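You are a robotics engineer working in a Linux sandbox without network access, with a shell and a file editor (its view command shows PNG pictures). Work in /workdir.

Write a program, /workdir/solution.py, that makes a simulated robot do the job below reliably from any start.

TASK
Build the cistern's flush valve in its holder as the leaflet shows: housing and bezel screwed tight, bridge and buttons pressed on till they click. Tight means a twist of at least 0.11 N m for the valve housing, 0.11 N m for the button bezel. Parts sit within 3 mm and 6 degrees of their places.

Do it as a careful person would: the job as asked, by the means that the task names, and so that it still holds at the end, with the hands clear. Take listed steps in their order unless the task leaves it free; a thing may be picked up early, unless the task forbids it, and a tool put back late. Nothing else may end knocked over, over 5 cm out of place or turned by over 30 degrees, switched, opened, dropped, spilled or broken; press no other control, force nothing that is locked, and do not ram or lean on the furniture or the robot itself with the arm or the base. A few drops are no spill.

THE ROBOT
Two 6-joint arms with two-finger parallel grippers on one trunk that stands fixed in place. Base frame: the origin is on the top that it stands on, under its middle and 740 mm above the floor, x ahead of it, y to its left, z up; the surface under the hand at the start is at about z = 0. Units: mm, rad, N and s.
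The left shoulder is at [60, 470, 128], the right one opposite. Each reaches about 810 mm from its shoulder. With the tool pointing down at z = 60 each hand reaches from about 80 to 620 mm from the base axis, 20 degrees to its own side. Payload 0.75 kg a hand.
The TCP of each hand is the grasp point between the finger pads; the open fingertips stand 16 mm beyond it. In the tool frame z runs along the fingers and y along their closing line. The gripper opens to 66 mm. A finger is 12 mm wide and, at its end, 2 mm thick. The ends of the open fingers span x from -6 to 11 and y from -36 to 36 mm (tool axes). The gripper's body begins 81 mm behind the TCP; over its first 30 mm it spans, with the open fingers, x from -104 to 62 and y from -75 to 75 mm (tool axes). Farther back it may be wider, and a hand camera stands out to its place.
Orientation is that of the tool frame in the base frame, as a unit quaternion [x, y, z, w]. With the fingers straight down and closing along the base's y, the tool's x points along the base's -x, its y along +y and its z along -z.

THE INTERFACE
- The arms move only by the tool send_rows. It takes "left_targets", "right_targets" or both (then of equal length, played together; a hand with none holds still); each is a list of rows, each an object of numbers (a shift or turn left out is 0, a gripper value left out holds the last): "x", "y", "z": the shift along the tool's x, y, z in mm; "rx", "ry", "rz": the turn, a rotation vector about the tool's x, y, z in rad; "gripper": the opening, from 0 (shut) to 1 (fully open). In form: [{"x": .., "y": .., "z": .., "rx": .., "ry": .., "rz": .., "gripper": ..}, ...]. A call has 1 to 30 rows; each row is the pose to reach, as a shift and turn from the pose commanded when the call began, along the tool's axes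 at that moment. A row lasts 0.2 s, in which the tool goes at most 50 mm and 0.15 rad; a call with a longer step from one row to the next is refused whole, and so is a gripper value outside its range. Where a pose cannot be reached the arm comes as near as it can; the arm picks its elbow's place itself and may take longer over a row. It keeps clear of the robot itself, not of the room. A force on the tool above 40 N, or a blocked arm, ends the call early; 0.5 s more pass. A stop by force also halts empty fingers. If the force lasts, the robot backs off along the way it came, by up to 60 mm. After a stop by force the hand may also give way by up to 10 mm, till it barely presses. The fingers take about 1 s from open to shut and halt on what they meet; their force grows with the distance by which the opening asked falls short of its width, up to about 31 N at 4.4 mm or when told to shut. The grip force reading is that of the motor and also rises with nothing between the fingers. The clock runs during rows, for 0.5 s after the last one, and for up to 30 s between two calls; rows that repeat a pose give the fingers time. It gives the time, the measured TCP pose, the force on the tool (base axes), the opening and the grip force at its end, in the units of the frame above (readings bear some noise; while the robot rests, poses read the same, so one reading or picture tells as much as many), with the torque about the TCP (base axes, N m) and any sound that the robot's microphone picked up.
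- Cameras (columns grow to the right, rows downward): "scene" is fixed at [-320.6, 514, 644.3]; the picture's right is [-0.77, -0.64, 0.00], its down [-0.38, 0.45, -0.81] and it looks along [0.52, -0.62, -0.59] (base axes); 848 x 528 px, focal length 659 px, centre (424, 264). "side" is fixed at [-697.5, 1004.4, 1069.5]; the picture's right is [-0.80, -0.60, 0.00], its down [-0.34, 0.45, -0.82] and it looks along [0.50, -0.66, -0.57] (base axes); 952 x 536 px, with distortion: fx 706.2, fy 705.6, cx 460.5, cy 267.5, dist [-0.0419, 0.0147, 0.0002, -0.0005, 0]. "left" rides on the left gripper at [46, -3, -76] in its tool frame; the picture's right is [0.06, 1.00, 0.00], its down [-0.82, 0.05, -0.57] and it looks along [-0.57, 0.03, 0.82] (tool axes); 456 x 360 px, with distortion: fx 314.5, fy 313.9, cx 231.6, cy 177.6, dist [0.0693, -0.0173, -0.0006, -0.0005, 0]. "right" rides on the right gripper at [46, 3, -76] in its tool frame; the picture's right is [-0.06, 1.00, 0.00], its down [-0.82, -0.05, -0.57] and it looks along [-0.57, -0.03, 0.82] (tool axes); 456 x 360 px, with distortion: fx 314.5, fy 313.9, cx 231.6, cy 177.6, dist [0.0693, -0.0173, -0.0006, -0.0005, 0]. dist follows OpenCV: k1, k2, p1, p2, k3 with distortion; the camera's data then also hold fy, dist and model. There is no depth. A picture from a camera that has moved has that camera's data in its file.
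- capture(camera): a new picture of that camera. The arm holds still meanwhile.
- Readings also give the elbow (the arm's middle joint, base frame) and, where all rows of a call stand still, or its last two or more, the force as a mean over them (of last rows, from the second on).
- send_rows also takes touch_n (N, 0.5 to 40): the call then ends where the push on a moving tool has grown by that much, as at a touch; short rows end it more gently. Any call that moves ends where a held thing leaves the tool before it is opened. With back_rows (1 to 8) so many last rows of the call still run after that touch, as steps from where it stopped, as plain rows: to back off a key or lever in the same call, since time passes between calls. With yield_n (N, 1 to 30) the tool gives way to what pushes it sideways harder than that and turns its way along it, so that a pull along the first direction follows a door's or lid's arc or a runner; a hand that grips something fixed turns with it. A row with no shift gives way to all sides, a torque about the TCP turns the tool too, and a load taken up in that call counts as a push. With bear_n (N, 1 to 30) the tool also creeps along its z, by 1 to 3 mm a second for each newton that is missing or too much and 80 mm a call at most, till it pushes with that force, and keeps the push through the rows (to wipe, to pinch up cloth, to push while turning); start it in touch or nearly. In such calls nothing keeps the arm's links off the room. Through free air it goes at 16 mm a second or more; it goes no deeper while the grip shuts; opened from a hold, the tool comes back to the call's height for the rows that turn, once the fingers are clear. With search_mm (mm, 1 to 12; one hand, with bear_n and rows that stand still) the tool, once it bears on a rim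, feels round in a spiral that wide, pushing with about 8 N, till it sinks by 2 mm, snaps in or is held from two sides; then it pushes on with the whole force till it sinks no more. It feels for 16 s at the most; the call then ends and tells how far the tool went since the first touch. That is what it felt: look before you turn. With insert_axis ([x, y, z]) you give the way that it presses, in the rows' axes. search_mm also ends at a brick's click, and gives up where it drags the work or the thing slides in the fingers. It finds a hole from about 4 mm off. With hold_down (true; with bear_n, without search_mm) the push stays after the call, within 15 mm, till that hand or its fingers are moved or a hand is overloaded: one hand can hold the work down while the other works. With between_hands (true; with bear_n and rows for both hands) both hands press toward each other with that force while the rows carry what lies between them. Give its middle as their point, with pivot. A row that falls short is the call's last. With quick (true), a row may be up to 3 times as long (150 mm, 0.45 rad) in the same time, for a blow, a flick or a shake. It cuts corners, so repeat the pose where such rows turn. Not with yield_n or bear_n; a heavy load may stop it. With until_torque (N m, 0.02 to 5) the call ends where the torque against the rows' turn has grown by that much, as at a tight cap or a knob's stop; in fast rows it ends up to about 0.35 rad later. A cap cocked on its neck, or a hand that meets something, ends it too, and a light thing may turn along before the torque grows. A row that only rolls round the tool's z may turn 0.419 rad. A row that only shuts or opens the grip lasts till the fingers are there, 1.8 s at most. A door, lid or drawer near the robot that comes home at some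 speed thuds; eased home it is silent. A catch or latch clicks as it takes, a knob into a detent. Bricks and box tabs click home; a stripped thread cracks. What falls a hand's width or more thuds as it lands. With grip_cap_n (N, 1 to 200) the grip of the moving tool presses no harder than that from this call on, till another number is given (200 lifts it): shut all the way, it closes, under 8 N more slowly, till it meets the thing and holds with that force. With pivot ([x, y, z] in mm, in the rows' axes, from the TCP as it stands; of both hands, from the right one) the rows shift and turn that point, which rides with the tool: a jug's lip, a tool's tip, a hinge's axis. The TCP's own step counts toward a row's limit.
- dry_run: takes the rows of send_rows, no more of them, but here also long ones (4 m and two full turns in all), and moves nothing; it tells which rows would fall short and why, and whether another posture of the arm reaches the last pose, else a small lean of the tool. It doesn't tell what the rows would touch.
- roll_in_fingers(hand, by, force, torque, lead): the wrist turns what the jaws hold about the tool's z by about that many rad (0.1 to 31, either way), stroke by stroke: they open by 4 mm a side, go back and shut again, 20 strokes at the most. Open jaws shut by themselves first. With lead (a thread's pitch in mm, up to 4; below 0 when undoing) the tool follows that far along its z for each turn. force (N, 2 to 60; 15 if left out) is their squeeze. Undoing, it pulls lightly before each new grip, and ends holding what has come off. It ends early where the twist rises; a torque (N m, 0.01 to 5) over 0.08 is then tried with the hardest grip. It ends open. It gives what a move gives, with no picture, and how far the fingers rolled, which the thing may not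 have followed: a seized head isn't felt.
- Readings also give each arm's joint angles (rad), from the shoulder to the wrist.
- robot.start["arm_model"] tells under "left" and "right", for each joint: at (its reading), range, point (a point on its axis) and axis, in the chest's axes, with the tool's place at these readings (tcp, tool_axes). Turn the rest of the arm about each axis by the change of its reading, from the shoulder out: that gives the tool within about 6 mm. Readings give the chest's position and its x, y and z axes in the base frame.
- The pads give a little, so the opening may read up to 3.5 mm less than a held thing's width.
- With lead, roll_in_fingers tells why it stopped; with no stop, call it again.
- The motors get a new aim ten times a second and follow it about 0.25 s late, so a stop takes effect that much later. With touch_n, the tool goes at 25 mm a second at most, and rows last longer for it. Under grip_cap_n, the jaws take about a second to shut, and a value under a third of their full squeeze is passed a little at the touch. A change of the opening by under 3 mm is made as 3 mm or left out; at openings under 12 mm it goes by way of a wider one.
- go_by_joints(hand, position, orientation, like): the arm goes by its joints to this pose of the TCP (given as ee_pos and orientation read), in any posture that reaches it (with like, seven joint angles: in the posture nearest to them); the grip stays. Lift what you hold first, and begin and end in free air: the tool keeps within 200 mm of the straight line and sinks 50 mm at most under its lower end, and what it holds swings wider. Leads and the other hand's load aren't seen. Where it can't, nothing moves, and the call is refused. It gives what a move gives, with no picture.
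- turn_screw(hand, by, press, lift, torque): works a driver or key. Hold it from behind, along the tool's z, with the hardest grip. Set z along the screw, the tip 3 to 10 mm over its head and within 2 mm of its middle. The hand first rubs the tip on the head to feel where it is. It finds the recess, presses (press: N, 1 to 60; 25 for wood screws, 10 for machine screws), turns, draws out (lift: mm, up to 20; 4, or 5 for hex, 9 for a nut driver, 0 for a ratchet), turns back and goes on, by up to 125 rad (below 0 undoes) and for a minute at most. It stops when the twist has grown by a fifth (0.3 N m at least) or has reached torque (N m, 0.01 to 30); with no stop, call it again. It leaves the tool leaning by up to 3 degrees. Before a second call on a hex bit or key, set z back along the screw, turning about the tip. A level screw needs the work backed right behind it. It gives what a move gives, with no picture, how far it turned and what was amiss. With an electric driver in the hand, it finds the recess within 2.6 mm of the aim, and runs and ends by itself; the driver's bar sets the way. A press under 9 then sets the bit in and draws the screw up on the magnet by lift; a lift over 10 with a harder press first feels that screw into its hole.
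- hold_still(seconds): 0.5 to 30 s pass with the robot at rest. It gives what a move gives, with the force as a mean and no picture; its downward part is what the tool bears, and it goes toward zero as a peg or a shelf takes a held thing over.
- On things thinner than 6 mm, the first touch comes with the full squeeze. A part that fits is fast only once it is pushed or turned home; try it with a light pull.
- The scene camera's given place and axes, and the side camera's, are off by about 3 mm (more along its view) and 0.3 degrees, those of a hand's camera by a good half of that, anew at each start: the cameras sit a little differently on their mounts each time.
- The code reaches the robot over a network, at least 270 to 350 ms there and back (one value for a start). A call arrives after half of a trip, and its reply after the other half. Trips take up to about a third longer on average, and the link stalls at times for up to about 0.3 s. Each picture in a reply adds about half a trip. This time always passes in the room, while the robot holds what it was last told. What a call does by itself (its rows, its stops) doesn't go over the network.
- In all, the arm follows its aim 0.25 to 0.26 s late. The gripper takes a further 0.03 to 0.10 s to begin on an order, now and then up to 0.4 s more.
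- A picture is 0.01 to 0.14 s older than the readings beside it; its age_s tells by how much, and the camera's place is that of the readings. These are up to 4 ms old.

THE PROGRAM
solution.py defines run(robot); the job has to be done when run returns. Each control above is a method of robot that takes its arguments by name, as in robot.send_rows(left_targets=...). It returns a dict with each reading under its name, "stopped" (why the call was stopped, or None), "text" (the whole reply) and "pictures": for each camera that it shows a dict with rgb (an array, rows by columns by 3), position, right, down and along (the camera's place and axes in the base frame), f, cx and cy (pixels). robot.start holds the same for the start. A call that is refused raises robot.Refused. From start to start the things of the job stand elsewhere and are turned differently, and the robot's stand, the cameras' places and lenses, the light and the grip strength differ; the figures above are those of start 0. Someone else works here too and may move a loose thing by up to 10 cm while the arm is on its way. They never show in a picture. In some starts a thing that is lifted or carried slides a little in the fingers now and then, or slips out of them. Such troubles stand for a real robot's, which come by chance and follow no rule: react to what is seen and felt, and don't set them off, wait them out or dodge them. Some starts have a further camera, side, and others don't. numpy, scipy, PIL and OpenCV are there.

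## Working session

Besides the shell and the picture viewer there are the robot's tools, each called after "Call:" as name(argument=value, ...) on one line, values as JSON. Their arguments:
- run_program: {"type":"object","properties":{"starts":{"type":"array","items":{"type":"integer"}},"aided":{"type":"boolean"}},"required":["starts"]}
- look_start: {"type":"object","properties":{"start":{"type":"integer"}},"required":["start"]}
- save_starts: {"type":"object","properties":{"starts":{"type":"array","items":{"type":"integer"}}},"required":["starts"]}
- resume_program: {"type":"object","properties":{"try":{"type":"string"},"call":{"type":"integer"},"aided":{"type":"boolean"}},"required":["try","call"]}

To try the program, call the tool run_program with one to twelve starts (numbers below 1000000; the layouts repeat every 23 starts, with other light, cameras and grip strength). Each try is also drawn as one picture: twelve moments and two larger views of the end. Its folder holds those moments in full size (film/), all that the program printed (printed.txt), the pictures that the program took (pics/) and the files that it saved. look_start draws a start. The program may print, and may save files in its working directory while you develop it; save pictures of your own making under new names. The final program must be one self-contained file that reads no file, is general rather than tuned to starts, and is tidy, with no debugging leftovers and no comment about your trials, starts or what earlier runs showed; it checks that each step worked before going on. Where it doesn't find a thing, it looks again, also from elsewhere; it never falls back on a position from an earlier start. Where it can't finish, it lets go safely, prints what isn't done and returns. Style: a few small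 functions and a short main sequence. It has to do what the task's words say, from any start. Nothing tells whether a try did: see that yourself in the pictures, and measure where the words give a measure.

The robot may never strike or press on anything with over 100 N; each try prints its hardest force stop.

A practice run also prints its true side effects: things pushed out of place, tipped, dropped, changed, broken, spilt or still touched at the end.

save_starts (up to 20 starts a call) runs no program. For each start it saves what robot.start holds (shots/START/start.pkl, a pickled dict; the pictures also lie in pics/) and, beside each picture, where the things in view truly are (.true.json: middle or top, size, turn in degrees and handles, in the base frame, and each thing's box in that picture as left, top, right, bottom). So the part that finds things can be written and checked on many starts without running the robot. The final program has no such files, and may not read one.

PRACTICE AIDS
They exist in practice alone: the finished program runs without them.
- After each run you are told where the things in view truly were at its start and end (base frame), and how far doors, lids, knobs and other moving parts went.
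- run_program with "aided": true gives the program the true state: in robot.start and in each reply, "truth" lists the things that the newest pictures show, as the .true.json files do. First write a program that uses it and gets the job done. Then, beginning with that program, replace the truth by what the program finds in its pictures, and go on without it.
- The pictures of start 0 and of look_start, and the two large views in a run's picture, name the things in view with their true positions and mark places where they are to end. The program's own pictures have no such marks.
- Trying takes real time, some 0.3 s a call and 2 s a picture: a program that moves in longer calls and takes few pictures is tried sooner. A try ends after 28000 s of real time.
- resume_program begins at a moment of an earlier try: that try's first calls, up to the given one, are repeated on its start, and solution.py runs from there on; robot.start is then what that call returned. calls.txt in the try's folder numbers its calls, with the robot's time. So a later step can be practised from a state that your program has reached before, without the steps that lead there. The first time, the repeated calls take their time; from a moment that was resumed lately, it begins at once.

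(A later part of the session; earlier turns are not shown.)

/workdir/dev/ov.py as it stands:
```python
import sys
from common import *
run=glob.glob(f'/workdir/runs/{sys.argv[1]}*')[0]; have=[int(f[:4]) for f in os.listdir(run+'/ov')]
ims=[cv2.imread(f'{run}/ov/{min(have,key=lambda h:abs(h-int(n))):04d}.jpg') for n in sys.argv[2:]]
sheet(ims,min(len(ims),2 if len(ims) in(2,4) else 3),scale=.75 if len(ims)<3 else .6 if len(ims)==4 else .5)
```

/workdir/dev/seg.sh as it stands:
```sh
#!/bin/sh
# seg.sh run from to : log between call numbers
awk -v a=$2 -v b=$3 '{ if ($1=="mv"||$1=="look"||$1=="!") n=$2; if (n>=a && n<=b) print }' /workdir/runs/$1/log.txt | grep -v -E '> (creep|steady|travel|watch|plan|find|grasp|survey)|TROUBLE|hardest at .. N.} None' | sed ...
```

```bash
cd /workdir/dev; cat wrap.py; cat src/e_world.py
```

```text
"""development wrapper: logs calls, looks and truth"""
import sys,os,time,traceback,pickle
import sol
from sol import *
from dbg import overlay
np.set_printoptions(precision=1,suppress=True,linewidth=200)
S=type('S',(),dict(n=0,truth={},world=None,time=0,looks=[],moves=[]))
def f(v,p=1): return '['+' '.join(f'{x:.{p}f}' for x in np.ravel(v))+']'
def tw(T): return twist(T)/[1,1,1,DEG,DEG,DEG]
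def lean(T): return np.r_[T[:3,3],T[0,2]/DEG,T[1,2]/DEG,np.arctan2(T[1,0],T[0,0])/DEG]
class Spy:
    def __init__(s,r): s.r=r; s.start=r.start; s.Refused=r.Refused
    def __getattr__(s,name):
        def call(**kw):
            r=getattr(s.r,name)(**kw); S.n+=1; S.time=r.get('time_s',S.time)
            if r.get('truth') and name=='capture':
                rods=[t for t in r['truth'] if t['name']=='push rod']
                S.truth.update({t['name']:t for t in r['truth']}); S.fresh=r['truth']
            extra={k:v for k,v in r.items() if k not in s.start and v!='' and not any(x in k for x in ('allow','mean force','truth','so far','stopped'))}
            if name!='capture': extra.update({'txt':l for l in r['text'].split('\n') if not l.startswith(('left','right','time_s','chest','heard','stopped','stops so far','hardest'))})
            if name=='dry_run': S.dry=getattr(S,'dry',0)+1
            elif extra or r.get('stopped'): print('   !',S.n,name,extra,r.get('stopped'))
            return r
        return call
def true_of(name):
    key='push rod' if 'rod' in name else name.split()[0]; o=S.truth.get('valve outlet'); out=''
    for t in getattr(S,'fresh',[]):
        if key in t['name'] and o:
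            O=pose(*o['centre'][:2],0,rz=o['yaw']*DEG)@pose(-5.6)
            out+=f" true{f(carry(inv(O),t['centre'])[:2],0)} z{f(t['foot_top_z'],0)} tilt {t['tilt']} yaw {(t['yaw']-o['yaw']+180)%360-180:.0f}"
    return out
def save(w,name):
    r=w.robot
    for o in (w,*w.arms): o.robot=None
    pickle.dump((w,S.n,S.truth),open(f'state_{S.n}.pkl','wb'))
    for o in (w,*w.arms): o.robot=r
def restore(robot,run,n):
    w,S.n,S.truth=pickle.load(open(f'/workdir/runs/{run}/state_{n}.pkl','rb')); S.world=w
    for o in (w,*w.arms): o.robot=robot
    for a in w.arms: a.sliding=np.zeros(6); a.push=0; a.clicked=False; a.halts=0; a.aside=np.zeros(2); a.read(a.reply); a.cast=getattr(a,'cast',np.zeros(2))
    for t in w.things.values(): t.shape=SHAPES[t.name]; t.least_score=FOUND.get(t.name,.38); t.shunned=[]; t.best_score=getattr(t,'best_score',.6)
    return w
def patch():
    look0=World.look
    def look(w,arm,*a,**k):
        before={n:t.state for n,t in w.things.items()}; S.world=w
        v=look0(w,arm,*a,**k); t=w.things.get(getattr(S,'part',None)); msg=''
        if t and t.state!='lost' and w.things['outlet'].state!='lost':
            msg=f"{t.name} {t.state} "+(f"{t.score:.2f}" if t.score is not None else '-')+f" {f(lean(inv(w.things['outlet'].place)@t.place))}"+(f" grip{f(tw(t.hold@t.T)[:5])}" if t.state=='held' else '')+true_of(t.name)
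        low=' '.join(f'{n[:5]}:{x.score:.2f}'+(f'/{x.surprise:.0f}!' if getattr(x,'surprise',0)>4 else '') for n,x in w.things.items() if x.score is not None and (x.score<sol.KEPT or getattr(x,'surprise',0)>4) and x is not t)
        ch=' '.join(f'{n}->{x.state}' for n,x in w.things.items() if x.state!=before[n])
        print(' look',S.n,arm.side[0],msg,'| low' if low else '',low,ch)
        cv2.imwrite(f'ov/{S.n:04d}.jpg',overlay(w,arm,v,text=f'{S.n} {arm.side}'),[cv2.IMWRITE_JPEG_QUALITY,92]); return v
    World.look=look
    rematch0=World.rematch
    def rematch(w,view,arm,t,poor):
        r=rematch0(w,view,arm,t,poor)
        if r is not poor: print('  HEAL',S.n,arm.side[0],t.name,round(poor.score,2),round(r.score,2),f(tw(inv(poor.T)@r.T)))
        return r
    World.rematch=rematch
    send0=Arm.send
    def send(arm,changes,width=None,**k):
        q0,t0=arm.joints.read.copy(),arm.torque.copy()
        try: send0(arm,changes,width,**k)
        finally:
            S.moves.append((S.n,arm.side,q0,t0,changes[-1],arm.joints.read.copy(),arm.torque.copy(),getattr(arm,'want',None),S.stack[-1] if S.stack else '')); arm.want=None
            w=S.world; rel=''
            if w and arm.load: rel='part'+f(lean(inv(w.things['outlet'].place)@arm.load.place))
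            elif w and getattr(S,'part',None): rel='tip'+f(carry(inv(w.things[S.part].place)@arm.tool.place,[2.5,0,16]))
            print('    mv',S.n,arm.side[0],len(changes),rel,'F',f(np.r_[arm.aside,arm.push],0),f'M{arm.torque[5]:.2f}','w',arm.width,k if k else '')
    Arm.send=send
    follow0=Arm.follow
    def follow(arm,path,**k):
        arm.want=path[-1] if len(path)<=30 else None; return follow0(arm,path,**k)
    Arm.follow=follow; S.stack=[]
    def traced(name):
        g=getattr(sol,name)
        def h(*a,**k):
            st=[x for x in a if isinstance(x,Step)]
            if st: S.part=st[0].name
            if name in ('fit','screw','press'): save(a[0],f'{name}_{S.part.split()[0]}')
            print(' '*len(S.stack)+'>',name,S.part if st else '',f'#{S.n} t={S.time:.0f}'); S.stack.append(name)
            try:
                r=g(*a,**k)
                if name=='plan': print('   chosen',None if r[0].spot is None else lean(r[0].spot),[x.side if isinstance(x,Arm) else (round(float(np.arccos(min(1,-x[2,2]))/DEG)),round(float(np.arctan2(-x[0,1],x[1,1])/DEG))) for x in r[1:]],*([r[0].width,r[0].middle,r[0].skew,r[0].shift] if r[0].spot is not None else []))
                return r
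            except Trouble as e: print('   TROUBLE in',name,e); raise
            finally: S.stack.pop()
        setattr(sol,name,h)
    for n in 'fit survey watch travel plan lower creep steady grasp take bring let_go screw press find stand_up check recover put_down'.split():
        if hasattr(sol,n): traced(n)
    sol.NOTE=lambda *a: print('  NOTE',*[f(x,2) if isinstance(x,(float,np.ndarray)) else x for x in a])
def main(robot,body):
    real=sys.stdout; sys.stdout=open('log.txt','w',buffering=1); os.makedirs('ov',exist_ok=True); patch(); t0=time.time(); pickle.dump(robot.start,open('start.pkl','wb'))
    try: body(Spy(robot))
    except Exception: traceback.print_exc(file=sys.stdout)
    pickle.dump(S.moves,open('moves.pkl','wb')); print('real time',round(time.time()-t0),'cpu',round(time.process_time())); sys.stdout=real
# ---------------------------------------------------------------- looking

FIXTURES = np.array([ring(50, 0, 45), ring(42, 45, 105)]
                    + [ring(26, z, z + 30, x=22 - .33 * z) for z in range(105, 560, 30)]
                    + [ring(*size, x=60, y=y) for y in (-470, 470) for size in ((105, 0, 12), (58, 12, 160))]
                    + [box(-130, 0, y - 55, y + 55, 0, 65) for y in (-470, 470)])
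RACKED = 'tube', 'first rod', 'second rod'
RACK_SOCKET = np.array([ring(8, -8, 15, 5.5)])
FOUND = {'housing': .52, 'tube': .53, 'bezel': .45, 'large button': .56}
SURE, KEPT, MISSED = .5, .33, .26
DRIFT = np.diag(np.repeat([.01 * DEG, .04 * DEG], 3) ** 2)
Match = collections.namedtuple('Match', 'score T information plausible in_full_view')


class Thing(Link):
    """A part or the holder. It is 'lost', 'loose', 'held' or 'set', and fast once screwed or clicked on."""

    def __init__(self, belief, name):
        super().__init__(belief, pose(), np.zeros((6, 6)))
        self.name, self.shape, self.skin = name, SHAPES[name], skin(SHAPES[name])
        self.round = not self.shape[:, X].any()
        self.middle, self.size = self.skin.mean(0), norm(self.skin - self.skin.mean(0)).max()
        self.state, self.score, self.best_score, self.sightings = 'lost', None, 0, 0
        self.searches, self.least_score, self.fast = 0, FOUND.get(name, .38), False
        self.hold, self.width, self.play, self.shunned = None, 0, None, []

    def spread(self, beside, along, lean, turn):
        """A covariance of its pose from millimetres and degrees; the turn of a round thing does not count."""
        return spread(beside, beside, along, lean, lean, .1 if self.round else turn)

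    def doubtful(self):
        if self.round:
            return self.state == 'loose' and self.sightings < 2
        return self.state == 'loose' and (self.sightings < 3 or self.best_score < SURE)

    def squashes(self):
        """The ways in which it may be deformed: the fingers can press the rubber seal oval."""
        if self.name != 'seal' or self.state != 'held':
            return [pose()]
        across = np.r_[self.T[1, :3], 0]
        return [pose() - share * np.outer(across, across) for share in np.arange(0, .22, .03)]

    def attitudes(self):
        """The ways in which it may rest on the table or in the rack."""
        z = 8 if self.name in RACKED else 0
        return [pose(z=z, rz=a) for a in np.arange(1 if self.round else 24) * 15 * DEG]


class World:
    """The arms and the things, kept up to date from pictures."""

    def __init__(self, robot):
        self.robot, self.belief = robot, Belief()
        self.arms = [Arm(robot, self.belief, side) for side in ('left', 'right')]
        self.things = {name: Thing(self.belief, name) for name in SHAPES}
        self.probe = Link(self.belief, pose(), SHAKE)
        self.fixed = skin(FIXTURES, 12)

    def other(self, arm):
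        return self.arms[arm is self.arms[0]]

    def known(self):
        return [thing for thing in self.things.values() if thing.state != 'lost']

    def picture(self, arm):
        picture = self.robot.capture(camera=arm.side)['pictures'][arm.side]
        arm.joints.read = angles(inv(arm.shoulder) @ camera_pose(picture) @ inv(arm.mount))
        arm.joints.loosen(DRIFT)
        return View(picture, arm.cast)

    def gauge_camera(self, arm):
        """Finds the camera's colour cast from the table, and its place on the hand from the open fingers."""
        view, share = self.picture(arm), np.linspace(.1, .9, 15)[:, None]
        arm.cast += np.median(view.image[:90, :, 1:], axis=(0, 1)) - TABLE_COLOUR
        sides = [pair for side in (-1, 1) for pair in itertools.pairwise(finger_corners(arm.width, side))]
        points = np.vstack([a + share * (b - a) for a, b in sides])
        tangents = np.repeat([b - a for a, b in sides], len(share), axis=0)
        T, doubt, _ = self.belief.between(arm.camera, arm.tool)
        dark = np.uint8(view.image[..., 0] < np.median(view.image[:90, :, 0]) - .4)
        likely = blur(cv2.morphologyEx(dark, cv2.MORPH_GRADIENT, np.ones((5, 5))), 1)
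        start = view.slide(T, points, tangents, likely, 25)[1]
        score, fitted, information = view.fit(lambda _: (points, tangents, 1), start, T, doubt, likely, 8)
        if score > KEPT:
            self.belief.update(arm.camera, arm.tool, fitted, information)

    def look(self, arm):
        """Takes a picture, follows the known things in it and seeks the lost ones."""
        view = self.picture(arm)
        view.mask_fingers(inv(arm.camera.T), arm.width)
        for thing in sorted(self.known(), key=lambda thing: -min(thing.sightings, 2)):
            self.follow(view, arm, thing)
        for thing in self.things.values():
            if (thing.state == 'lost' or thing.doubtful()) and thing.name != 'holder':
                self.seek(view, arm, thing)
        holder, outlet = self.things['holder'], self.things['outlet']
        if holder.state == 'lost' and outlet.state != 'lost':
            holder.put(outlet.T, spread(1, 1, .3, .3, .3, 1.5) + self.belief.doubt[outlet.states, outlet.states] * 4)
            holder.state = 'loose'
            self.follow(view, arm, holder)
        return view

    def sees(self, thing, arms):
        """Looks with these hands; False where the thing should be in view and is not."""
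        scores = []
        for arm in arms:
            self.look(arm)
            scores += [thing.score] * (thing.score is not None)
        return max(scores, default=1) > KEPT

    def screens(self, arm, thing, T):
        """What may stand between the camera and a thing at T, in the camera's frame."""
        camera, other, middle = inv(arm.camera.place), self.other(arm), carry(T, thing.middle)
        found = [(FIXTURES, camera), (hand_shape(other.width), camera @ other.tool.place)]
        if thing.name.endswith('rod') and not thing.parent:
            found.append((RACK_SOCKET, T))
        for each in self.known():
            place = camera @ each.place
            beside = norm(np.cross(carry(place, each.middle), middle / norm(middle)))
            if each is not thing and beside < thing.size + each.size:
                found.append((each.shape, place))
        return found

    def match(self, view, arm, thing):
        """Fits a thing about where it is expected; None where too little of it is in view."""
        expected, doubt, _ = self.belief.between(arm.camera, thing)
        if not view.inside(view.project(carry(expected, thing.skin[::7]))).any() or norm(expected[:3, 3]) > 600:
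            return None
        outline = functools.partial(view.outline, thing.shape, others=self.screens(arm, thing, expected))
        points, tangents, share = outline(expected)
        if len(points) < 15 or share < .25:
            return None
        likely = view.likely(thing.name)
        J = view.normals(expected, points, tangents)[2]
        sigma = np.sqrt(((J @ doubt) * J).sum(1).max() + 1)
        if sigma > 6 and share < .6:
            return None
        fits, count = [], 0 if thing.round else int(np.sqrt(doubt[5, 5]) / 2.5 / DEG)
        for squash in thing.squashes():
            start, squashed = expected, functools.partial(outline, squash=squash)
            if sigma > 2.5:
                points, tangents, _ = squashed(expected)
                start = top(view.slide(expected @ pose(rz=7 * k * DEG), points, tangents, likely, int(2.5 * sigma))
                            for k in range(-count, count + 1))[1]
            fits.append(view.fit(squashed, start, expected, doubt, likely, min(sigma, 3)))
        change = twist(inv(expected) @ top(fits)[1])
        plausible = change @ np.linalg.solve(doubt, change) < 6 ** 2
        return Match(*top(fits), plausible, in_full_view=share > .6 and norm(expected[:3, 3]) < 450)

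    def rematch(self, view, arm, thing, poor):
        """Tries whether a thing fits much better if it and the arm are farther off than was thought."""
        doubt = self.belief.doubt.copy()
        thing.loosen(thing.spread(3.5, .3, .2, 2))
        arm.joints.loosen(100 * DRIFT)
        if (wider := self.match(view, arm, thing)) and wider.score > max(poor.score, KEPT) + .12:
            return wider
        self.belief.doubt = doubt
        return poor

    def follow(self, view, arm, thing):
        """Updates a known thing from the picture; a loose one that is plainly not there is lost."""
        match = self.match(view, arm, thing)
        if match and match.score < SURE and not thing.parent:
            match = self.rematch(view, arm, thing, match)
        thing.score = match.score if match else None
        if match and match.score > KEPT and match.plausible:
            self.belief.update(arm.camera, thing, match.T, match.information)
            thing.sightings, thing.best_score = thing.sightings + 1, max(thing.best_score, match.score)
        elif match and match.score < MISSED and match.in_full_view and thing.state == 'loose':
            thing.state = 'lost'

    def seeds(self, view, arm, thing):
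        """Lines of sight to patches of the thing's colour and size that lie on the open table."""
        camera, table = arm.camera.place, (abs(view.hue - 60) < 20) & (view.chroma > .11)
        size = np.median(norm(thing.skin - thing.middle)) * view.lens['f'] / camera[2, 3] / 1.2
        patches = cv2.erode(view.free, np.ones((5, 5))) * view.colour(thing.name)
        patches = patches * np.maximum(view.edge_maps.max(0), thing.name in HUES)
        for each in self.known():
            seen = carry(inv(camera) @ each.place, each.skin[::3])
            alike = HUES.get(each.name) == HUES.get(thing.name) and each.name not in ('holder', thing.name)
            if alike and seen[:, 2].min() > 20:
                cv2.fillConvexPoly(patches, cv2.convexHull(np.int32(view.project(seen))), 0)
        response = blur(patches, .6 * size) - .7 * blur(patches, 1.5 * size)
        response *= blur(table | (view.free == 0), 1.5 * size)
        for _ in range(6):
            _, height, _, seed = cv2.minMaxLoc(response)
            cv2.circle(response, seed, int(1.5 * size), 0, -1)
            if height > .03:
                yield np.r_[np.subtract(seed, [view.lens['cx'], view.lens['cy']]), view.lens['f']], int(size)

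    def rest(self, arm, thing, attitude, sight):
        """The thing's place on a line of sight, or None where it cannot stand."""
        camera, middle = arm.camera.place, carry(attitude, thing.middle)
        ray = camera[:3, :3] @ sight
        x, y, _ = spot = camera[:3, 3] + ray * (middle[2] - camera[2, 3]) / min(ray[2], -1e-6)
        others = [carry(each.T, each.middle) for each in self.known()
                  if not each.parent and each.name not in (thing.name, 'holder')]
        free = distance(FIXTURES, spot[None]) > 0 and all(norm((other - spot)[:2]) >= 25 for other in others)
        if free and -95 < x < 450 and abs(y) < 560 and norm(spot - camera[:3, 3]) < 520:
            return pose(*spot - middle) @ attitude
        return None

    def guesses(self, view, arm, thing):
        """Places where the thing's outline roughly matches the picture, with their scores."""
        camera, likely = inv(arm.camera.place), view.likely(thing.name)
        for (sight, reach), attitude in itertools.product(self.seeds(view, arm, thing), thing.attitudes()):
            if (place := self.rest(arm, thing, attitude, sight)) is not None:
                points, tangents, share = view.outline(thing.shape, camera @ place)
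                if share > .7:
                    score, slid = view.slide(camera @ place, points, tangents, likely, reach)
                    if (place := self.rest(arm, thing, attitude, carry(slid, thing.middle))) is not None:
                        yield score, place

    def adopt(self, view, arm, thing, places, least_score):
        """Moves a thing to the one of these places that fits the picture best, if it fits well enough."""
        likely, vague = view.likely(thing.name), thing.spread(40, .3, .2, 15)
        fits = []
        for place in places:
            self.probe.put(place, vague)
            T, doubt, _ = self.belief.between(arm.camera, self.probe)
            outline = functools.partial(view.outline, thing.shape, others=self.screens(arm, thing, T))
            if outline(T)[2] > .55:
                fits.append((*view.fit(outline, T, T, doubt, likely, 2.5), place))
        if fits and top(fits)[0] > least_score:
            thing.score, fitted, information, place = top(fits)
            thing.put(place, vague)
            self.belief.update(arm.camera, thing, fitted, information)
            thing.state, thing.best_score, thing.sightings = 'loose', thing.score, 1
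            if thing.name == 'outlet':
                self.things['holder'].state = 'lost'

    def seek(self, view, arm, thing):
        """Looks for a thing anywhere in the picture; the nearly round ones are then tried in every turn."""
        guesses = sorted(self.guesses(view, arm, thing), key=lambda guess: -guess[0])
        rival = 0 if thing.state == 'lost' else thing.best_score + .02
        self.adopt(view, arm, thing, [place for _, place in guesses[:4]], max(thing.least_score, rival))
        if thing.name in ('outlet', 'bridge') and thing.state == 'loose' and thing.score:
            turned = [thing.place @ pose(rz=turn * DEG) for turn in range(6, 360, 6)]
            self.adopt(view, arm, thing, turned, max(thing.least_score, thing.score + .04))
```

```bash
cd /workdir/dev; sh seg.sh 039_start122 780 930 | cut -c1-150
```

```text
781l tip[-568.9 -53.6 152.1] F [-1 5 0] M-0.01 w66 
782r tip[-1.5 -0.0 55.4] F [-1 1 -1] M0.00 w65 
 L783 r loose 0.73 [385.8 68.1 -0.9 0.1 0.2 5.2] true[373 69] z[0 22] tilt 0 yaw 6 
784r tip[-1.4 0.2 54.8] F [0 0 -2] M-0.00 w54 
785r tip[-2.0 1.9 43.3] F [-1 1 0] M-0.01 w54 
786r tip[-2.9 -0.2 32.0] F [-1 0 1] M0.00 w54 
787r tip[-2.7 0.2 30.8] F [0 1 -0] M0.02 w54 
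 L788 r loose 0.76 [385.7 68.0 -0.9 0.1 0.2 5.1] true[373 69] z[0 22] tilt 0 yaw 6 
789r tip[-2.5 0.7 18.6] F [0 1 -1] M0.02 w54 
790r tip[-4.0 -0.7 14.9] F [0 2 0] M0.04 w54 
 L791 r loose 0.72 [385.6 68.0 -0.8 0.1 0.2 5.1] true[373 69] z[0 22] tilt 0 yaw 6 
792r tip[-3.9 -0.7 14.6] F [-1 1 -0] M-0.05 w40 
 > bring #792 t=1120
793r [384.3 67.8 45.7 0.9 0.2 5.2] F [1 0 -12] M-0.01 w40 
 L794 r held 0.83 [383.8 67.6 45.0 1.0 0.2 5.0] grip[0.5 0.1 -0.6 0.1 0.2] true[371 69] z[46 69] tilt 1 yaw 5 
795r [248.2 -89.8 15.1 -0.4 -0.2 -0.3] F [0 2 -0] M0.01 w40 
 > lower #795 t=1126
 L796 r held 0.85 [248.5 -90.1 15.0 -0.3 -0.2 -0.5] grip[0.4 0.1 -0.5 0.2 0.5] true[238 -88] z[16 38] tilt 1 yaw 0 
 L797 l held - [248.7 -89.6 15.1 -0.3 -0.2 -0.4] grip[0.4 0.1 -0.5 0.2 0.5] true[238 -88] z[16 38] tilt 1 yaw 0 
798r [247.1 -90.4 9.4 0.1 -0.2 -0.1] F [0 2 -0] M0.04 w40 
 L799 r held 0.84 [247.4 -90.6 9.7 0.4 -0.2 -0.1] grip[0.3 0.1 -0.4 0.2 0.9] true[236 -89] z[10 32] tilt 1 yaw 1 
 L800 l held - [247.5 -90.3 9.8 0.3 -0.2 -0.0] grip[0.3 0.1 -0.4 0.2 0.9] true[236 -89] z[10 32] tilt 1 yaw 1 
801r [247.3 -91.5 5.1 0.4 0.3 0.4] F [0 2 1] M0.04 w40 
802r [248.1 -91.5 -0.4 0.4 0.3 0.4] F [0 5 9] M-0.06 w40 
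 > let_go #802 t=1134
803r [248.1 -91.5 -0.5 0.3 0.1 0.4] F [0 1 2] M-0.05 w40 
804r [248.1 -91.5 -0.5 0.3 0.1 0.4] F [1 0 -2] M0.03 w40 
805r tip[-2.3 0.1 14.6] F [0 1 -4] M0.03 w53 
806r tip[-6.4 -0.6 45.3] F [0 -2 -12] M0.00 w53 
807r tip[-6.4 -0.6 45.3] F [0 -1 -9] M0.01 w58 
 chosen None ['right', (0, 180), (0, 180)]
 > take #819 t=1142
820l tip[-420.9 55.8 255.9] F [1 -4 -7] M-0.06 w66 
821r tip[-4.0 0.6 52.1] F [0 -1 0] M-0.01 w66 
 L822 r loose 0.66 [247.9 -91.4 -0.5 -0.0 0.2 0.6] true[237 -90] z[0 22] tilt 0 yaw 1 
823r tip[-4.7 0.5 52.6] F [0 -1 -1] M-0.06 w58 
824r tip[-5.0 0.3 40.4] F [0 -1 -0] M0.03 w58 
825r tip[-4.6 0.3 30.1] F [0 -1 0] M0.06 w58 
 L826 r loose 0.67 [247.8 -91.5 -0.7 -0.3 0.2 0.7] true[237 -90] z[0 22] tilt 0 yaw 1 
827r tip[-4.3 0.4 20.4] F [0 -1 -0] M-0.05 w58 
828r tip[-5.9 -0.3 13.8] F [0 -1 -0] M-0.04 w58 
 L829 r loose 0.74 [247.8 -91.4 -0.8 -0.5 0.2 0.6] true[237 -90] z[0 22] tilt 0 yaw 1 
830r tip[-6.0 -0.2 12.6] F [-1 -2 8] M-0.06 w40 
 > bring #830 t=1162
831r [242.0 -93.8 51.6 1.1 0.9 1.0] F [0 1 -9] M0.04 w40 
 L832 r held 0.56 [241.4 -94.0 51.3 1.6 1.0 0.5] grip[0.2 0.2 1.0 -0.0 0.3] true[231 -92] z[52 75] tilt 2 yaw 1 
833r [-1.8 -0.9 222.7 -0.2 -0.1 0.1] F [0 1 0] M0.01 w38 
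 > lower #833 t=1170
 L834 r held 0.31 [-1.3 -1.0 222.7 -0.3 0.1 0.0] grip[0.2 0.2 1.0 -0.0 0.3] true[-13 1] z[223 246] tilt 1 yaw -17 
 L835 l held 0.42 [-0.4 -1.1 223.7 -0.3 -0.5 -1.0] grip[1.1 0.1 1.9 0.5 0.3] true[-13 1] z[223 246] tilt 1 yaw -17 
836r [-0.0 0.0 215.1 -0.6 -0.4 -0.6] F [0 -1 -2] M-0.03 w38 
 L837 r held 0.33 [0.3 0.1 215.0 -0.6 -0.3 -0.6] grip[1.1 0.1 2.0 0.5 0.4] true[-13 2] z[215 237] tilt 1 yaw -16 
 L838 l held 0.43 [1.5 -0.3 214.7 -0.8 -0.8 -2.6] grip[2.3 -0.3 1.6 1.0 0.2] true[-13 2] z[215 237] tilt 1 yaw -16 
839r [1.2 0.6 211.4 0.0 0.1 -0.7] F [1 -1 -3] M-0.05 w38 
840r [1.5 1.2 211.7 -0.1 -0.0 -0.2] F [0 1 -2] M-0.02 w38 
841r [0.3 1.2 211.6 0.2 -0.1 -0.2] F [1 -1 0] M0.01 w38 
842r [0.5 0.3 214.9 0.2 0.1 0.1] F [0 1 1] M-0.05 w38 
843r [-0.6 -0.7 208.0 0.0 -0.1 0.1] F [0 -1 -1] M0.04 w38 
844r [0.4 -0.5 204.7 0.5 -0.1 0.0] F [0 -1 1] M-0.02 w38 
845r [1.2 0.9 200.4 0.4 0.2 -0.1] F [0 -1 -2] M-0.05 w38 
846r [-0.0 1.3 197.3 0.6 -0.3 -0.0] F [0 -2 7] M0.06 w38 
847r [0.5 1.2 197.2 0.5 -0.2 -0.2] F [0 -1 13] M-0.03 w38 
 > let_go #847 t=1188
848r [0.3 1.0 197.3 0.7 -0.2 -0.2] F [0 -1 2] M0.02 w38 
849r [-0.1 0.8 197.3 0.7 -0.2 -0.3] F [0 -1 1] M0.01 w38 
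850r [0.0 0.7 197.5 0.7 -0.2 -0.3] F [0 1 -2] M-0.02 w38 
851r tip[-7.1 -0.0 13.7] F [0 -1 -3] M-0.04 w51 
852r tip[-7.1 -1.6 44.8] F [0 1 2] M0.05 w51 
 > check #852 t=1196
 L853 l set 0.43 [0.2 -0.4 198.0 -0.0 -1.3 -0.7] true[-11 2] z[198 220] tilt 0 yaw -13 
 L854 r set 0.25 [0.2 -0.4 198.0 -0.0 -1.2 -0.7] true[-11 2] z[198 220] tilt 0 yaw -13 
 > press #854 t=1196
855r tip[-8.5 -0.2 42.8] F [0 -1 -1] M0.03 w22 
856r tip[-9.8 1.1 32.7] F [1 -1 -3] M0.08 w22 
857r tip[-9.7 0.6 28.6] F [0 -1 -2] M0.02 w22 
858r tip[-10.7 0.6 23.4] F [0 -1 -3] M0.04 w22 
859r tip[-10.1 0.7 21.4] F [0 -1 0] M0.05 w22 
860r tip[-9.1 0.6 21.3] F [0 1 1] M0.03 w22 
861r tip[-8.4 -0.4 19.8] F [0 0 3] M-0.01 w22 
862r tip[-10.0 0.7 19.6] F [-1 -2 7] M0.03 w22 
863r tip[-10.5 0.6 19.3] F [-1 0 14] M-0.06 w22 
864r tip[-9.9 0.6 18.7] F [-1 -1 23] M0.05 w22 
865r tip[-9.5 0.7 18.6] F [-1 0 27] M0.01 w22 
 ! 866 send_rows {} stopped in row 3 (right hand): the force on the tool passed its limit at 40 N (the readings are from after the stop); the commande
866r tip[-9.5 -0.3 19.5] F [0 -1 1] M0.00 w22 
867r tip[-10.2 0.3 19.3] F [0 -2 7] M0.04 w22 
868r tip[-9.5 0.6 19.3] F [-2 -1 13] M-0.01 w22 
869r tip[-9.2 0.7 19.1] F [0 0 19] M-0.03 w22 
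870r tip[-9.4 0.8 18.9] F [-1 0 26] M0.02 w22 
 ! 871 send_rows {} stopped in row 3 (right hand): the force on the tool passed its limit at 40 N (the readings are from after the stop); the commande
871r tip[-9.5 0.3 19.5] F [-1 -1 2] M-0.01 w22 
872r tip[-9.8 0.3 19.6] F [-1 0 3] M0.06 w22 
873r tip[-10.5 0.5 19.5] F [0 -2 10] M0.02 w22 
874r tip[-9.6 0.4 19.1] F [-1 0 15] M0.05 w22 
875r tip[-8.7 0.2 19.0] F [-1 0 24] M-0.01 w22 
 ! 876 send_rows {} stopped in row 3 (right hand): the force on the tool passed its limit at 40 N (the readings are from after the stop); the commande
876r tip[-9.7 -0.1 19.6] F [-1 -1 1] M0.01 w22 
877r tip[-9.1 -0.2 19.5] F [-1 -1 3] M0.04 w22 
878r tip[-9.0 0.4 19.4] F [-1 -1 8] M0.00 w22 
879r tip[-8.5 0.6 19.1] F [0 -2 16] M0.01 w22 
880r tip[-7.9 0.4 18.9] F [-1 0 23] M0.06 w22 
881r tip[-8.5 0.6 18.7] F [0 -2 29] M-0.00 w22 
 ! 882 send_rows {} stopped in row 3 (right hand): the force on the tool passed its limit at 40 N (the readings are from after the stop); the commande
882r tip[-9.3 0.1 19.4] F [0 -1 0] M0.02 w22 
883r tip[-8.1 0.4 19.7] F [0 1 3] M0.03 w22 
884r tip[-10.9 0.6 19.5] F [0 0 8] M0.06 w22 
885r tip[-10.5 0.4 19.1] F [0 0 14] M0.06 w22 
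886r tip[-10.1 0.4 19.0] F [0 0 18] M-0.01 w22 
887r tip[-8.8 0.5 18.9] F [0 0 26] M0.01 w22 
 ! 888 send_rows {} stopped in row 3 (right hand): the force on the tool passed its limit at 40 N (the readings are from after the stop); the commande
888r tip[-9.2 0.2 19.5] F [0 -1 -0] M-0.02 w22 
889r tip[-9.6 0.3 19.6] F [0 0 3] M0.00 w22 
890r tip[-11.0 0.8 19.3] F [-1 -2 10] M0.00 w22 
891r tip[-9.3 0.4 18.8] F [0 0 16] M-0.02 w22 
892r tip[-9.0 0.5 18.7] F [0 0 21] M0.02 w22 
 ! 893 send_rows {} stopped in row 3 (right hand): the force on the tool passed its limit at 40 N (the readings are from after the stop); the commande
893r tip[-10.4 0.3 19.4] F [0 -1 1] M0.00 w22 
894r tip[-9.4 0.5 19.7] F [0 1 3] M-0.01 w22 
895r tip[-9.8 0.6 19.5] F [-1 0 9] M0.02 w22 
896r tip[-9.9 0.8 19.2] F [0 0 15] M-0.01 w22 
897r tip[-9.6 0.5 18.9] F [-1 -1 22] M0.00 w22 
898r tip[-10.1 0.6 19.6] F [0 1 2] M-0.03 w22 
899r tip[-10.9 0.4 19.7] F [-1 -1 0] M0.02 w22 
900r tip[-9.1 1.4 45.3] F [0 1 1] M0.03 w22 
Fitting the small button: the has not clicked.
> recover #900 t=1265
901l tip[-172.6 -36.5 61.7] F [-1 2 0] M-0.04 w66 
902l tip[-172.6 -36.5 61.7] F [0 2 -2] M-0.02 w66 
903l tip[-172.6 -36.5 61.7] F [0 1 -2] M-0.01 w66 
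904l tip[-172.2 -35.5 87.6] F [1 -2 -1] M-0.02 w66 
905r tip[-8.7 1.4 47.5] F [0 1 1] M-0.00 w22 
906r tip[-9.0 1.3 47.5] F [0 -1 -1] M0.01 w22 
907r tip[-9.1 1.4 47.5] F [0 -1 -2] M0.03 w35 
908r tip[-10.6 1.5 75.3] F [1 1 -6] M-0.03 w35 
> fit #908 t=1278
 > check #908 t=1278
 L909 l set 0.37 [0.1 -0.2 197.7 -0.6 -1.3 -1.8] true[-11 3] z[196 218] tilt 0 yaw -14 
 L910 r set 0.32 [0.1 -0.2 197.7 -0.6 -1.3 -1.8] true[-11 3] z[196 218] tilt 0 yaw -14 
 > press #910 t=1278
911r tip[-9.6 0.7 74.1] F [0 2 -8] M0.01 w22 
912r tip[-9.5 1.9 63.5] F [0 1 1] M0.05 w22 
913r tip[-10.2 1.2 48.9] F [0 1 -4] M-0.05 w22 
914r tip[-10.3 0.4 42.0] F [0 -1 -4] M-0.02 w22 
915r tip[-9.9 0.2 31.9] F [0 -1 -2] M0.01 w22 
916r tip[-9.8 1.5 27.9] F [0 -1 -2] M-0.00 w22 
917r tip[-9.8 1.1 20.9] F [0 -1 -2] M-0.03 w22 
918r tip[-9.7 0.7 20.3] F [0 -1 3] M-0.03 w22 
919r tip[-9.4 0.9 19.9] F [0 0 4] M-0.00 w22 
920r tip[-8.7 0.8 19.6] F [0 -1 9] M0.01 w22 
921r tip[-8.3 0.3 19.4] F [0 0 16] M0.03 w22 
922r tip[-8.4 0.5 19.2] F [-1 0 22] M0.01 w22 
 ! 923 send_rows {'heard': 'snap'} None
923r tip[-8.9 0.3 19.2] F [0 -2 30] M-0.04 w22 
924r tip[-9.8 -0.4 19.9] F [0 0 3] M0.02 w22 
925r tip[-9.6 -0.5 20.1] F [0 -1 -2] M0.03 w22 
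926r tip[-9.5 -0.4 46.2] F [0 1 1] M0.04 w22 
 > check #926 t=1305
 L927 l set 0.38 [0.3 -0.6 197.0 -0.9 -1.6 -3.6] true[-11 2] z[196 218] tilt 0 yaw -14 
 L928 r set 0.22 [0.3 -0.6 197.0 -0.8 -1.6 -3.6] true[-11 2] z[196 218] tilt 0 yaw -14 
> fit #928 t=1305
929r tip[-191.6 250.7 240.5] F [0 0 -4] M-0.00 w59 
```

```bash
cd /workdir/dev; cat src/d_arm.py
```

```text
STIFFNESS = np.array([200, 160, 130, 35, 65, 15])
FRICTION = np.array([[-.25, -2.5, -1.25, -.11, -.23, -.04], [.25, 1.1, 1, .11, .23, .04]])
ELBOW_ROOM = 660  # to either side of the holder, as a wall may stand at the table's end
FULL_GRIP = 200
ROW_KEYS = 'x', 'y', 'z', 'rx', 'ry', 'rz'
SHAKE = spread(.25, .25, .25, .08, .08, .08)


class Trouble(Exception):
    """A step has not worked."""


class Arm:
    """One arm: where it truly is, and moves that allow for the friction in its soft joints."""

    def __init__(self, robot, belief, side):
        model, chest = robot.start['arm_model'][side], pose(*np.round(robot.start['chest position']))
        self.robot, self.side, self.shoulder = robot, side, chest @ pose(*model['point'][1])
        tool = chest @ pose(*model['tcp'], *Rotation.from_matrix(np.transpose(model['tool_axes'])).as_rotvec())
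        self.mount = inv(tool) @ camera_pose(robot.start['pictures'][side])
        self.base = Link(belief, self.shoulder, spread(4, 4, 4, .4, .4, .4))
        self.joints = Joints(belief, None, np.diag(np.repeat([.4 * DEG, 2.5 * DEG], 3) ** 2), self.base)
        self.tool = Link(belief, pose(), SHAKE, self.joints)
        self.camera = Link(belief, self.mount, spread(1.5, 2.5, 2.5, .17, .17, .17), self.tool)
        self.load, self.clicked, self.halts, self.sliding, self.cast = None, False, 0, np.zeros(6), np.zeros(2)
        self.holder_y, self.answers = 0, {}
        self.read(robot.start)

    def read(self, reply):
        self.reply, self.width = reply, reply[self.side + '_width']
        turn = Rotation.from_quat(reply[self.side + '_orientation']).as_rotvec()
        self.joints.read = angles(inv(self.shoulder) @ pose(*reply[self.side + '_ee_pos'], *turn))
        self.clicked |= any(sound in str(reply.get('heard')) for sound in ('snap', 'click'))
        self.halts += "robot's body" in reply.get('text', '')
        frames = chain(self.joints.read)
        wrench = np.r_[np.divide(reply[self.side + '_ft_force'], 1000), reply[self.side + '_moment']]
        self.torque = -wrench @ joint_twists(frames, frames[4][:3, 3])
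        self.levers, band = joint_twists(frames, carry(frames[-1], TIPS))[:3] / 1000, FRICTION[1] - FRICTION[0] + .1
        self.push = ((self.torque - FRICTION[1]) / np.maximum(-self.levers[2], .2))[1:3].max()
        self.aside = np.linalg.lstsq((self.levers / band).T, (FRICTION.mean(0) - self.torque) / band)[0][:2]

    def has_lost_load(self):
        return self.load and self.width < self.load.width - 8

    def solve(self, T):
        """The joint readings at which the tool is truly at T."""
        return angles(inv(self.base.T) @ T) - self.joints.offset

    def tool_at(self, q):
        return self.base.T @ chain(q + self.joints.offset)[-1]

    def reaches(self, T):
        q = self.solve(T)
        return ((LOW < q) & (q < HIGH)).all() and self.elbow_room(q) > 0

    def elbow_room(self, q):
        elbow_y = self.shoulder[1, 3] + UPPER_ARM * np.sin(q[0]) * np.sin(q[1] + ELBOW_BEND)
        return ELBOW_ROOM - abs(elbow_y - self.holder_y)

    def may_descend(self, T, width, margin):
        """The robot keeps the hand off its own base; asks it whether the hand may come down to T."""
        T, question = pose(*-margin * self.outward(T)) @ T, (T.tobytes(), width, margin)
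        if norm((T - self.shoulder)[:2, 3]) < 250 and question not in self.answers:
            if abs(self.width - width) > 3:
                self.grip(width)
            way = [*np.linspace(self.joints.read, self.solve(pose(z=100) @ T), 5)[1:], self.solve(T)]
            self.answers[question] = 'short' not in self.call(self.robot.dry_run, way - self.joints.read)['text']
        return self.answers.get(question, True)

    def outward(self, T):
        out = (T - self.shoulder)[:3, 3] * [1, 1, 0]
        return out / norm(out)

    def polar(self, bearing, reach, z, tilt):
        """A tool pose in the arm's plane; bearing and outward tilt are in degrees."""
        x, y = self.shoulder[:2, 3]
        return pose(x, y, z, rz=-np.sign(y) * bearing * DEG) @ pose(reach, ry=np.pi - tilt * DEG)

    def call(self, control, changes, width=None, **options):
        """Calls a control with rows that change the joints' aim by these amounts."""
        aim = self.joints.read + self.torque / STIFFNESS
        origin = inv(chain(aim)[-1])
        rows = [dict(zip(ROW_KEYS, twist(origin @ chain(aim + change)[-1]).tolist())) for change in changes]
        if width is not None:
            rows[0]['gripper'] = float(np.clip(width / OPEN, 0, 1))
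        try:
            return control(**{self.side + '_targets': rows}, **options)
        except self.robot.Refused as refusal:
            raise Trouble(f'the {self.side} arm refuses: {refusal}') from refusal

    def send(self, changes, width=None, **options):
        self.read(self.call(self.robot.send_rows, changes, width, **options))
        self.tool.put(pose(), SHAKE, self.joints)
        if self.has_lost_load():
            raise Trouble(f'the {self.load.name} has slipped out of the fingers')

    def follow(self, path, **options):
        """Goes through these joint readings, leading each joint by what its friction holds back."""
        for first in range(0, len(path), 30):
            way, torque, changes = [self.joints.read, *path[first:first + 30]], self.torque, []
            low = np.where(self.sliding < -.3 * DEG, torque, np.minimum(FRICTION[0], torque))
            high = np.where(self.sliding > .3 * DEG, torque, np.maximum(FRICTION[1], torque))
            for last, q in itertools.pairwise(way):
                torque = np.clip(torque + 4 * STIFFNESS * (q - last), low, high)
                changes.append(q - way[0] + (torque - self.torque) / STIFFNESS)
            self.send(changes, **options)
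            self.sliding = self.joints.read - way[-4:][0]
            if self.reply['stopped']:
                raise Trouble(f"the {self.side} arm was stopped: {self.reply['stopped']}")

    def line(self, goal, step=12):
        """Goes straight to a tool pose; where it is pushed sideways, it gives way instead."""
        start, here = self.tool_at(self.joints.read), self.tool.place
        if norm(self.aside) > 4.5 + max(self.push, 0) / 8:
            goal = pose(*self.aside / 2, goal[2, 3] - here[2, 3]) @ here
        way = twist(inv(here) @ goal)
        count = int(3 + norm(way[:3]) / step + norm(way[3:]) / .1)
        self.follow([self.solve(start @ pose(*way * (i + 1) / count)) for i in range(count)])

    def strain(self, torque):
        """Brings the joints of an arm that bears on something to about these torques."""
        change = .55 * (torque - self.torque) / STIFFNESS
        self.send([change / 2, change, change])

    def bear(self, down, sideways=(0, 0)):
        """Presses with these forces at the fingertips."""
        self.strain(FRICTION[1] * [0, 1, 1, 0, 0, 0] + [*sideways, -down] @ self.levers)

    def ease(self):
        """Takes back what the arm pushes with, so that it does not spring when it lets go."""
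        for _ in range(3):
            self.strain(np.clip(self.torque, *FRICTION / 2))
            if self.push < 1 and norm(self.aside) < 2 and abs(self.torque[5]) < .12:
                return

    def roll(self, angle, step=.13, **options):
        """Rolls the wrist; gives the twist that it then exerts."""
        rows = np.linspace(0, [0, 0, 0, 0, 0, angle], 2 + int(abs(angle) / step))
        self.send([*rows[1:], rows[-1]], **options)
        return self.torque[5]

    def grip(self, width, force=FULL_GRIP):
        self.send([np.zeros(6)] * 3, width, grip_cap_n=force)


def joint_path(corners):
    """Row-sized steps along straight lines between sets of joint angles."""
    path = []
    for a, b in itertools.pairwise(corners):
        way = [joint_twists(frames, frames[-1][:3, 3]) @ (b - a) for frames in map(chain, (a, (a + b) / 2, b))]
        count = int(.99 + max(max(norm(w[:3]) / 25, norm(w[3:]) / .11) for w in way))
        path += list(np.linspace(a, b, count + 1)[1:])
    return path + [corners[-1]]
```

```bash
cd /workdir/dev; cat pick.py keep.py; ls ../runs/039_start122/pics | wc -l; python ov.py 039_start122 832 834 835 853 854 927; cat src/b_view.py
```

```text
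"""loads the world of a run and the picture of a call"""
from off2 import *
import wrap
def load(run,state,call):
    R=Mock(); w=wrap.restore(R,run,state)
    k=sum('capture' in l for l in open(f'/workdir/runs/{run}/calls.txt').readlines()[:call])
    side,R.pic=next(itertools.islice(pics(run),k-1,None)); return w,w.arms[side]
"""keeps the survey pictures of runs under dev/kp"""
import sys,shutil,glob,os
for d in [d for a in sys.argv[1:] for d in glob.glob(f'/workdir/runs/{a}*')]:
    out='/workdir/dev/kp/'+os.path.basename(d); os.makedirs(out,exist_ok=True)
    fs=[f for f in sorted(glob.glob(d+'/pics/*t.png'),key=lambda f:int(f.split('/')[-1].split('_')[0])) if '/000_' not in f][:34]
    for f in fs: shutil.copy(f,out); shutil.copy(f[:-3]+'json',out)
670
# ---------------------------------------------------------------- pictures

def camera_pose(picture):
    u, _, v = np.linalg.svd(np.c_[picture['right'], picture['down'], picture['along']])
    return pose(*picture['position'], *Rotation.from_matrix(u @ v).as_rotvec())


def blur(image, sigma):
    return cv2.GaussianBlur(image.astype(np.float32), (0, 0), sigma)


def sample(image, pixels):
    pixels = pixels.astype(np.float32)
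    return cv2.remap(image, pixels[..., 0], pixels[..., 1], cv2.INTER_LINEAR, borderMode=cv2.BORDER_REPLICATE)


class View:
    """A hand camera's picture as brightness and two colour differences, on a log scale."""

    def __init__(self, picture, cast=(0, 0)):
        self.lens = picture
        opponents = np.float32([[.33, .33, .33], [1, -1, 0], [.5, .5, -1]])
        self.image = blur(np.log(np.asarray(picture['rgb']) + 20.), .6) @ opponents.T - np.float32([0, *cast])
        self.free = np.ones(self.image.shape[:2], np.uint8)
        self.chroma, self.hue = cv2.cartToPolar(*cv2.split(blur(self.image, 1))[1:], angleInDegrees=True)
        dx, dy = cv2.Sobel(self.image, -1, 1, 0) / 8, cv2.Sobel(self.image, -1, 0, 1) / 8
        slopes = np.array([norm(dx * np.cos(a) + dy * np.sin(a)) for a in np.arange(8) * np.pi / 8])
        slopes = np.maximum(slopes - 1.5 * np.roll(slopes, 4, axis=0), 0)
        self.edge_maps = np.array([blur(s / (s + .03), 1.3) for s in slopes])

    def project(self, points):
        c = self.lens
        x, y = (points[:, :2] / np.maximum(points[:, 2:], 1)).T
        k1, k2, p1, p2, _ = c.get('dist', [0] * 5)
        r = np.minimum(x * x + y * y, 1.5)
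        scale = 1 + k1 * r + k2 * r * r + 2 * p1 * y + 2 * p2 * x
        return np.c_[c['cx'] + c['f'] * (x * scale + p2 * r), c['cy'] + c.get('fy', c['f']) * (y * scale + p1 * r)] - .5

    def inside(self, pixels):
        """Which pixels lie in the picture and beside the fingers."""
        within = (pixels > 2).all(1) & (pixels < np.array(self.free.shape[::-1]) - 3).all(1)
        u, v = (pixels * within[:, None]).astype(int).T
        return within & (self.free[v, u] > 0)

    def mask_fingers(self, tool, width):
        for side in (-1, 1):
            a, b, c, d = self.project(carry(tool, finger_corners(width, side)))
            far = c + 4 * (d - c)
            corners = np.int32([[a, b, c, far, [far[0], a[1]]]])
            cv2.fillPoly(self.free, corners, 0)
            cv2.polylines(self.free, corners, True, 0, 7)

    def colour(self, name):
        """Where the picture has a colour that this thing may have."""
        low, high, least = HUES.get(name, (49, 73, 0))
        fits = (low < self.hue) & (self.hue < high) & (self.chroma > least)
        if name == 'large button':
            fits = (self.chroma < .23) & (self.image[..., 0] > np.median(self.image[self.free > 0, 0]) - .4)
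        elif name not in HUES:
            fits = (self.chroma < .2 + .2 * fits) | (name == 'holder')
        return np.uint8(fits) & self.free

    def likely(self, name):
        """Where an edge of this thing may lie."""
        near, far = (cv2.dilate(self.colour(name), np.ones((k, k))) for k in ((7, 31) if name in HUES else (3, 9)))
        return blur(.65 * near + .35 * far, 1)

    def outline(self, shape, T, others=(), squash=pose()):
        """The visible edge points of a shape at T, their tangents, and the share that is in view."""
        eye = inv(T @ squash)[:3, 3]
        points, tangents = edges(shape, eye, np.clip(3 * norm(eye) / self.lens['f'], 1.2, 3))
        facing = ~hidden(shape, points, eye, -.3)
        points, tangents = carry(squash, points), carry(squash, tangents)
        seen = carry(T, points)
        keep = facing & (seen[:, 2] > 20) & self.inside(self.project(seen))
        for other, place in others:
            keep[keep] = ~hidden(other, carry(inv(place), seen[keep]), inv(place)[:3, 3], 1)
        return points[keep], tangents[keep], keep.sum() / max(facing.sum(), 1)

    def normals(self, T, points, tangents):
        """The edge points' pixels, their normals, and how they move along these with the pose."""
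        pixels = self.project(carry(T, points))
        slope = np.stack([self.project(carry(T, points + step)) - pixels for step in np.eye(3) / 100], 2) * 100
        normals = np.einsum('nij,nj->ni', slope, tangents)[:, ::-1] * [1, -1]
        normals /= norm(normals)[:, None] + 1e-9
        shift = np.einsum('ni,nij->nj', normals, slope)
        return pixels, normals, np.c_[shift, np.cross(points, shift)]

    def slide(self, T, points, tangents, likely, reach):
        """Turns the line of sight to the best match within so many pixels; gives its score too."""
        pixels, normals, _ = self.normals(T, points, tangents)
        kinds = np.round(np.arctan2(normals[:, 1], normals[:, 0]) * 8 / np.pi).astype(int) % 8
        size = (2 * reach + 1,) * 2
        votes = sum(cv2.getRectSubPix(self.edge_maps[k], size, tuple(p)) * cv2.getRectSubPix(likely, size, tuple(p))
                    for k, p in zip(kinds, pixels))
        _, best, _, found = cv2.minMaxLoc(votes)
        here = np.r_[pixels.mean(0) - [self.lens['cx'], self.lens['cy']], self.lens['f']]
        there = here + [found[0] - reach, found[1] - reach, 0]
        return best / (len(points) + 10), pose(0, 0, 0, *np.cross(here / norm(here), there / norm(there))) @ T

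    def nearest_edges(self, pixels, normals, likely, sigma):
        """How far along its normal each point's edge lies in the picture, and how clear it is."""
        steps = np.arange(-.5, 2 * np.ceil(2.5 * sigma + 1) + .6, .5) - np.ceil(2.5 * sigma + 1)
        lines = pixels[:, None] + steps[:, None] * normals[:, None]
        left, middle, right = (sample(self.image, lines + k * normals[:, None, ::-1] * [1, -1]) for k in (-1.2, 0, 1.2))
        profile, askew = (left + middle + right) / 3, norm(left - right)[:, 2:-2]
        slope = norm(profile[:, 2:] - profile[:, :-2]) + 1e-6
        a, b, c = slope[:, :-2], slope[:, 1:-1], slope[:, 2:]
        peak = (b > a) & (b >= c)
        offsets = steps[2:-2] + peak * .25 * (a - c) / np.minimum(a - 2 * b + c, -1e-6)
        weights = peak * b * b / (b * b + askew ** 2 + .03 ** 2) * (b / b.max(1, keepdims=True)) ** .3
        weights = weights * np.exp(-.5 * (offsets / sigma) ** 2) * sample(likely, lines[:, 2:-2])
        return (weights * offsets).sum(1) / (weights.sum(1) + 1e-9), weights.max(1)

    def fit(self, outline, T, expected, doubt, likely, sigma):
        """Fits an outline from T on; gives a score, the pose and the information that it adds."""
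        prior = inv(doubt)
        for turn, sigma in enumerate(np.r_[np.geomspace(sigma, .8, 8), .8]):
            if turn % 5 == 0:
                points, tangents, _ = outline(T)
            if len(points) < 8:
                return 0, T, 0 * prior
            pixels, normals, J = self.normals(T, points, tangents)
            offsets, clear = self.nearest_edges(pixels, normals, likely, sigma)
            weighted = J.T * clear / (clear + .25) / (2 * sigma) ** 2
            T = T @ pose(*np.linalg.solve(weighted @ J + prior, weighted @ offsets - prior @ twist(inv(expected) @ T)))
        return clear.mean(), T, weighted @ J
```

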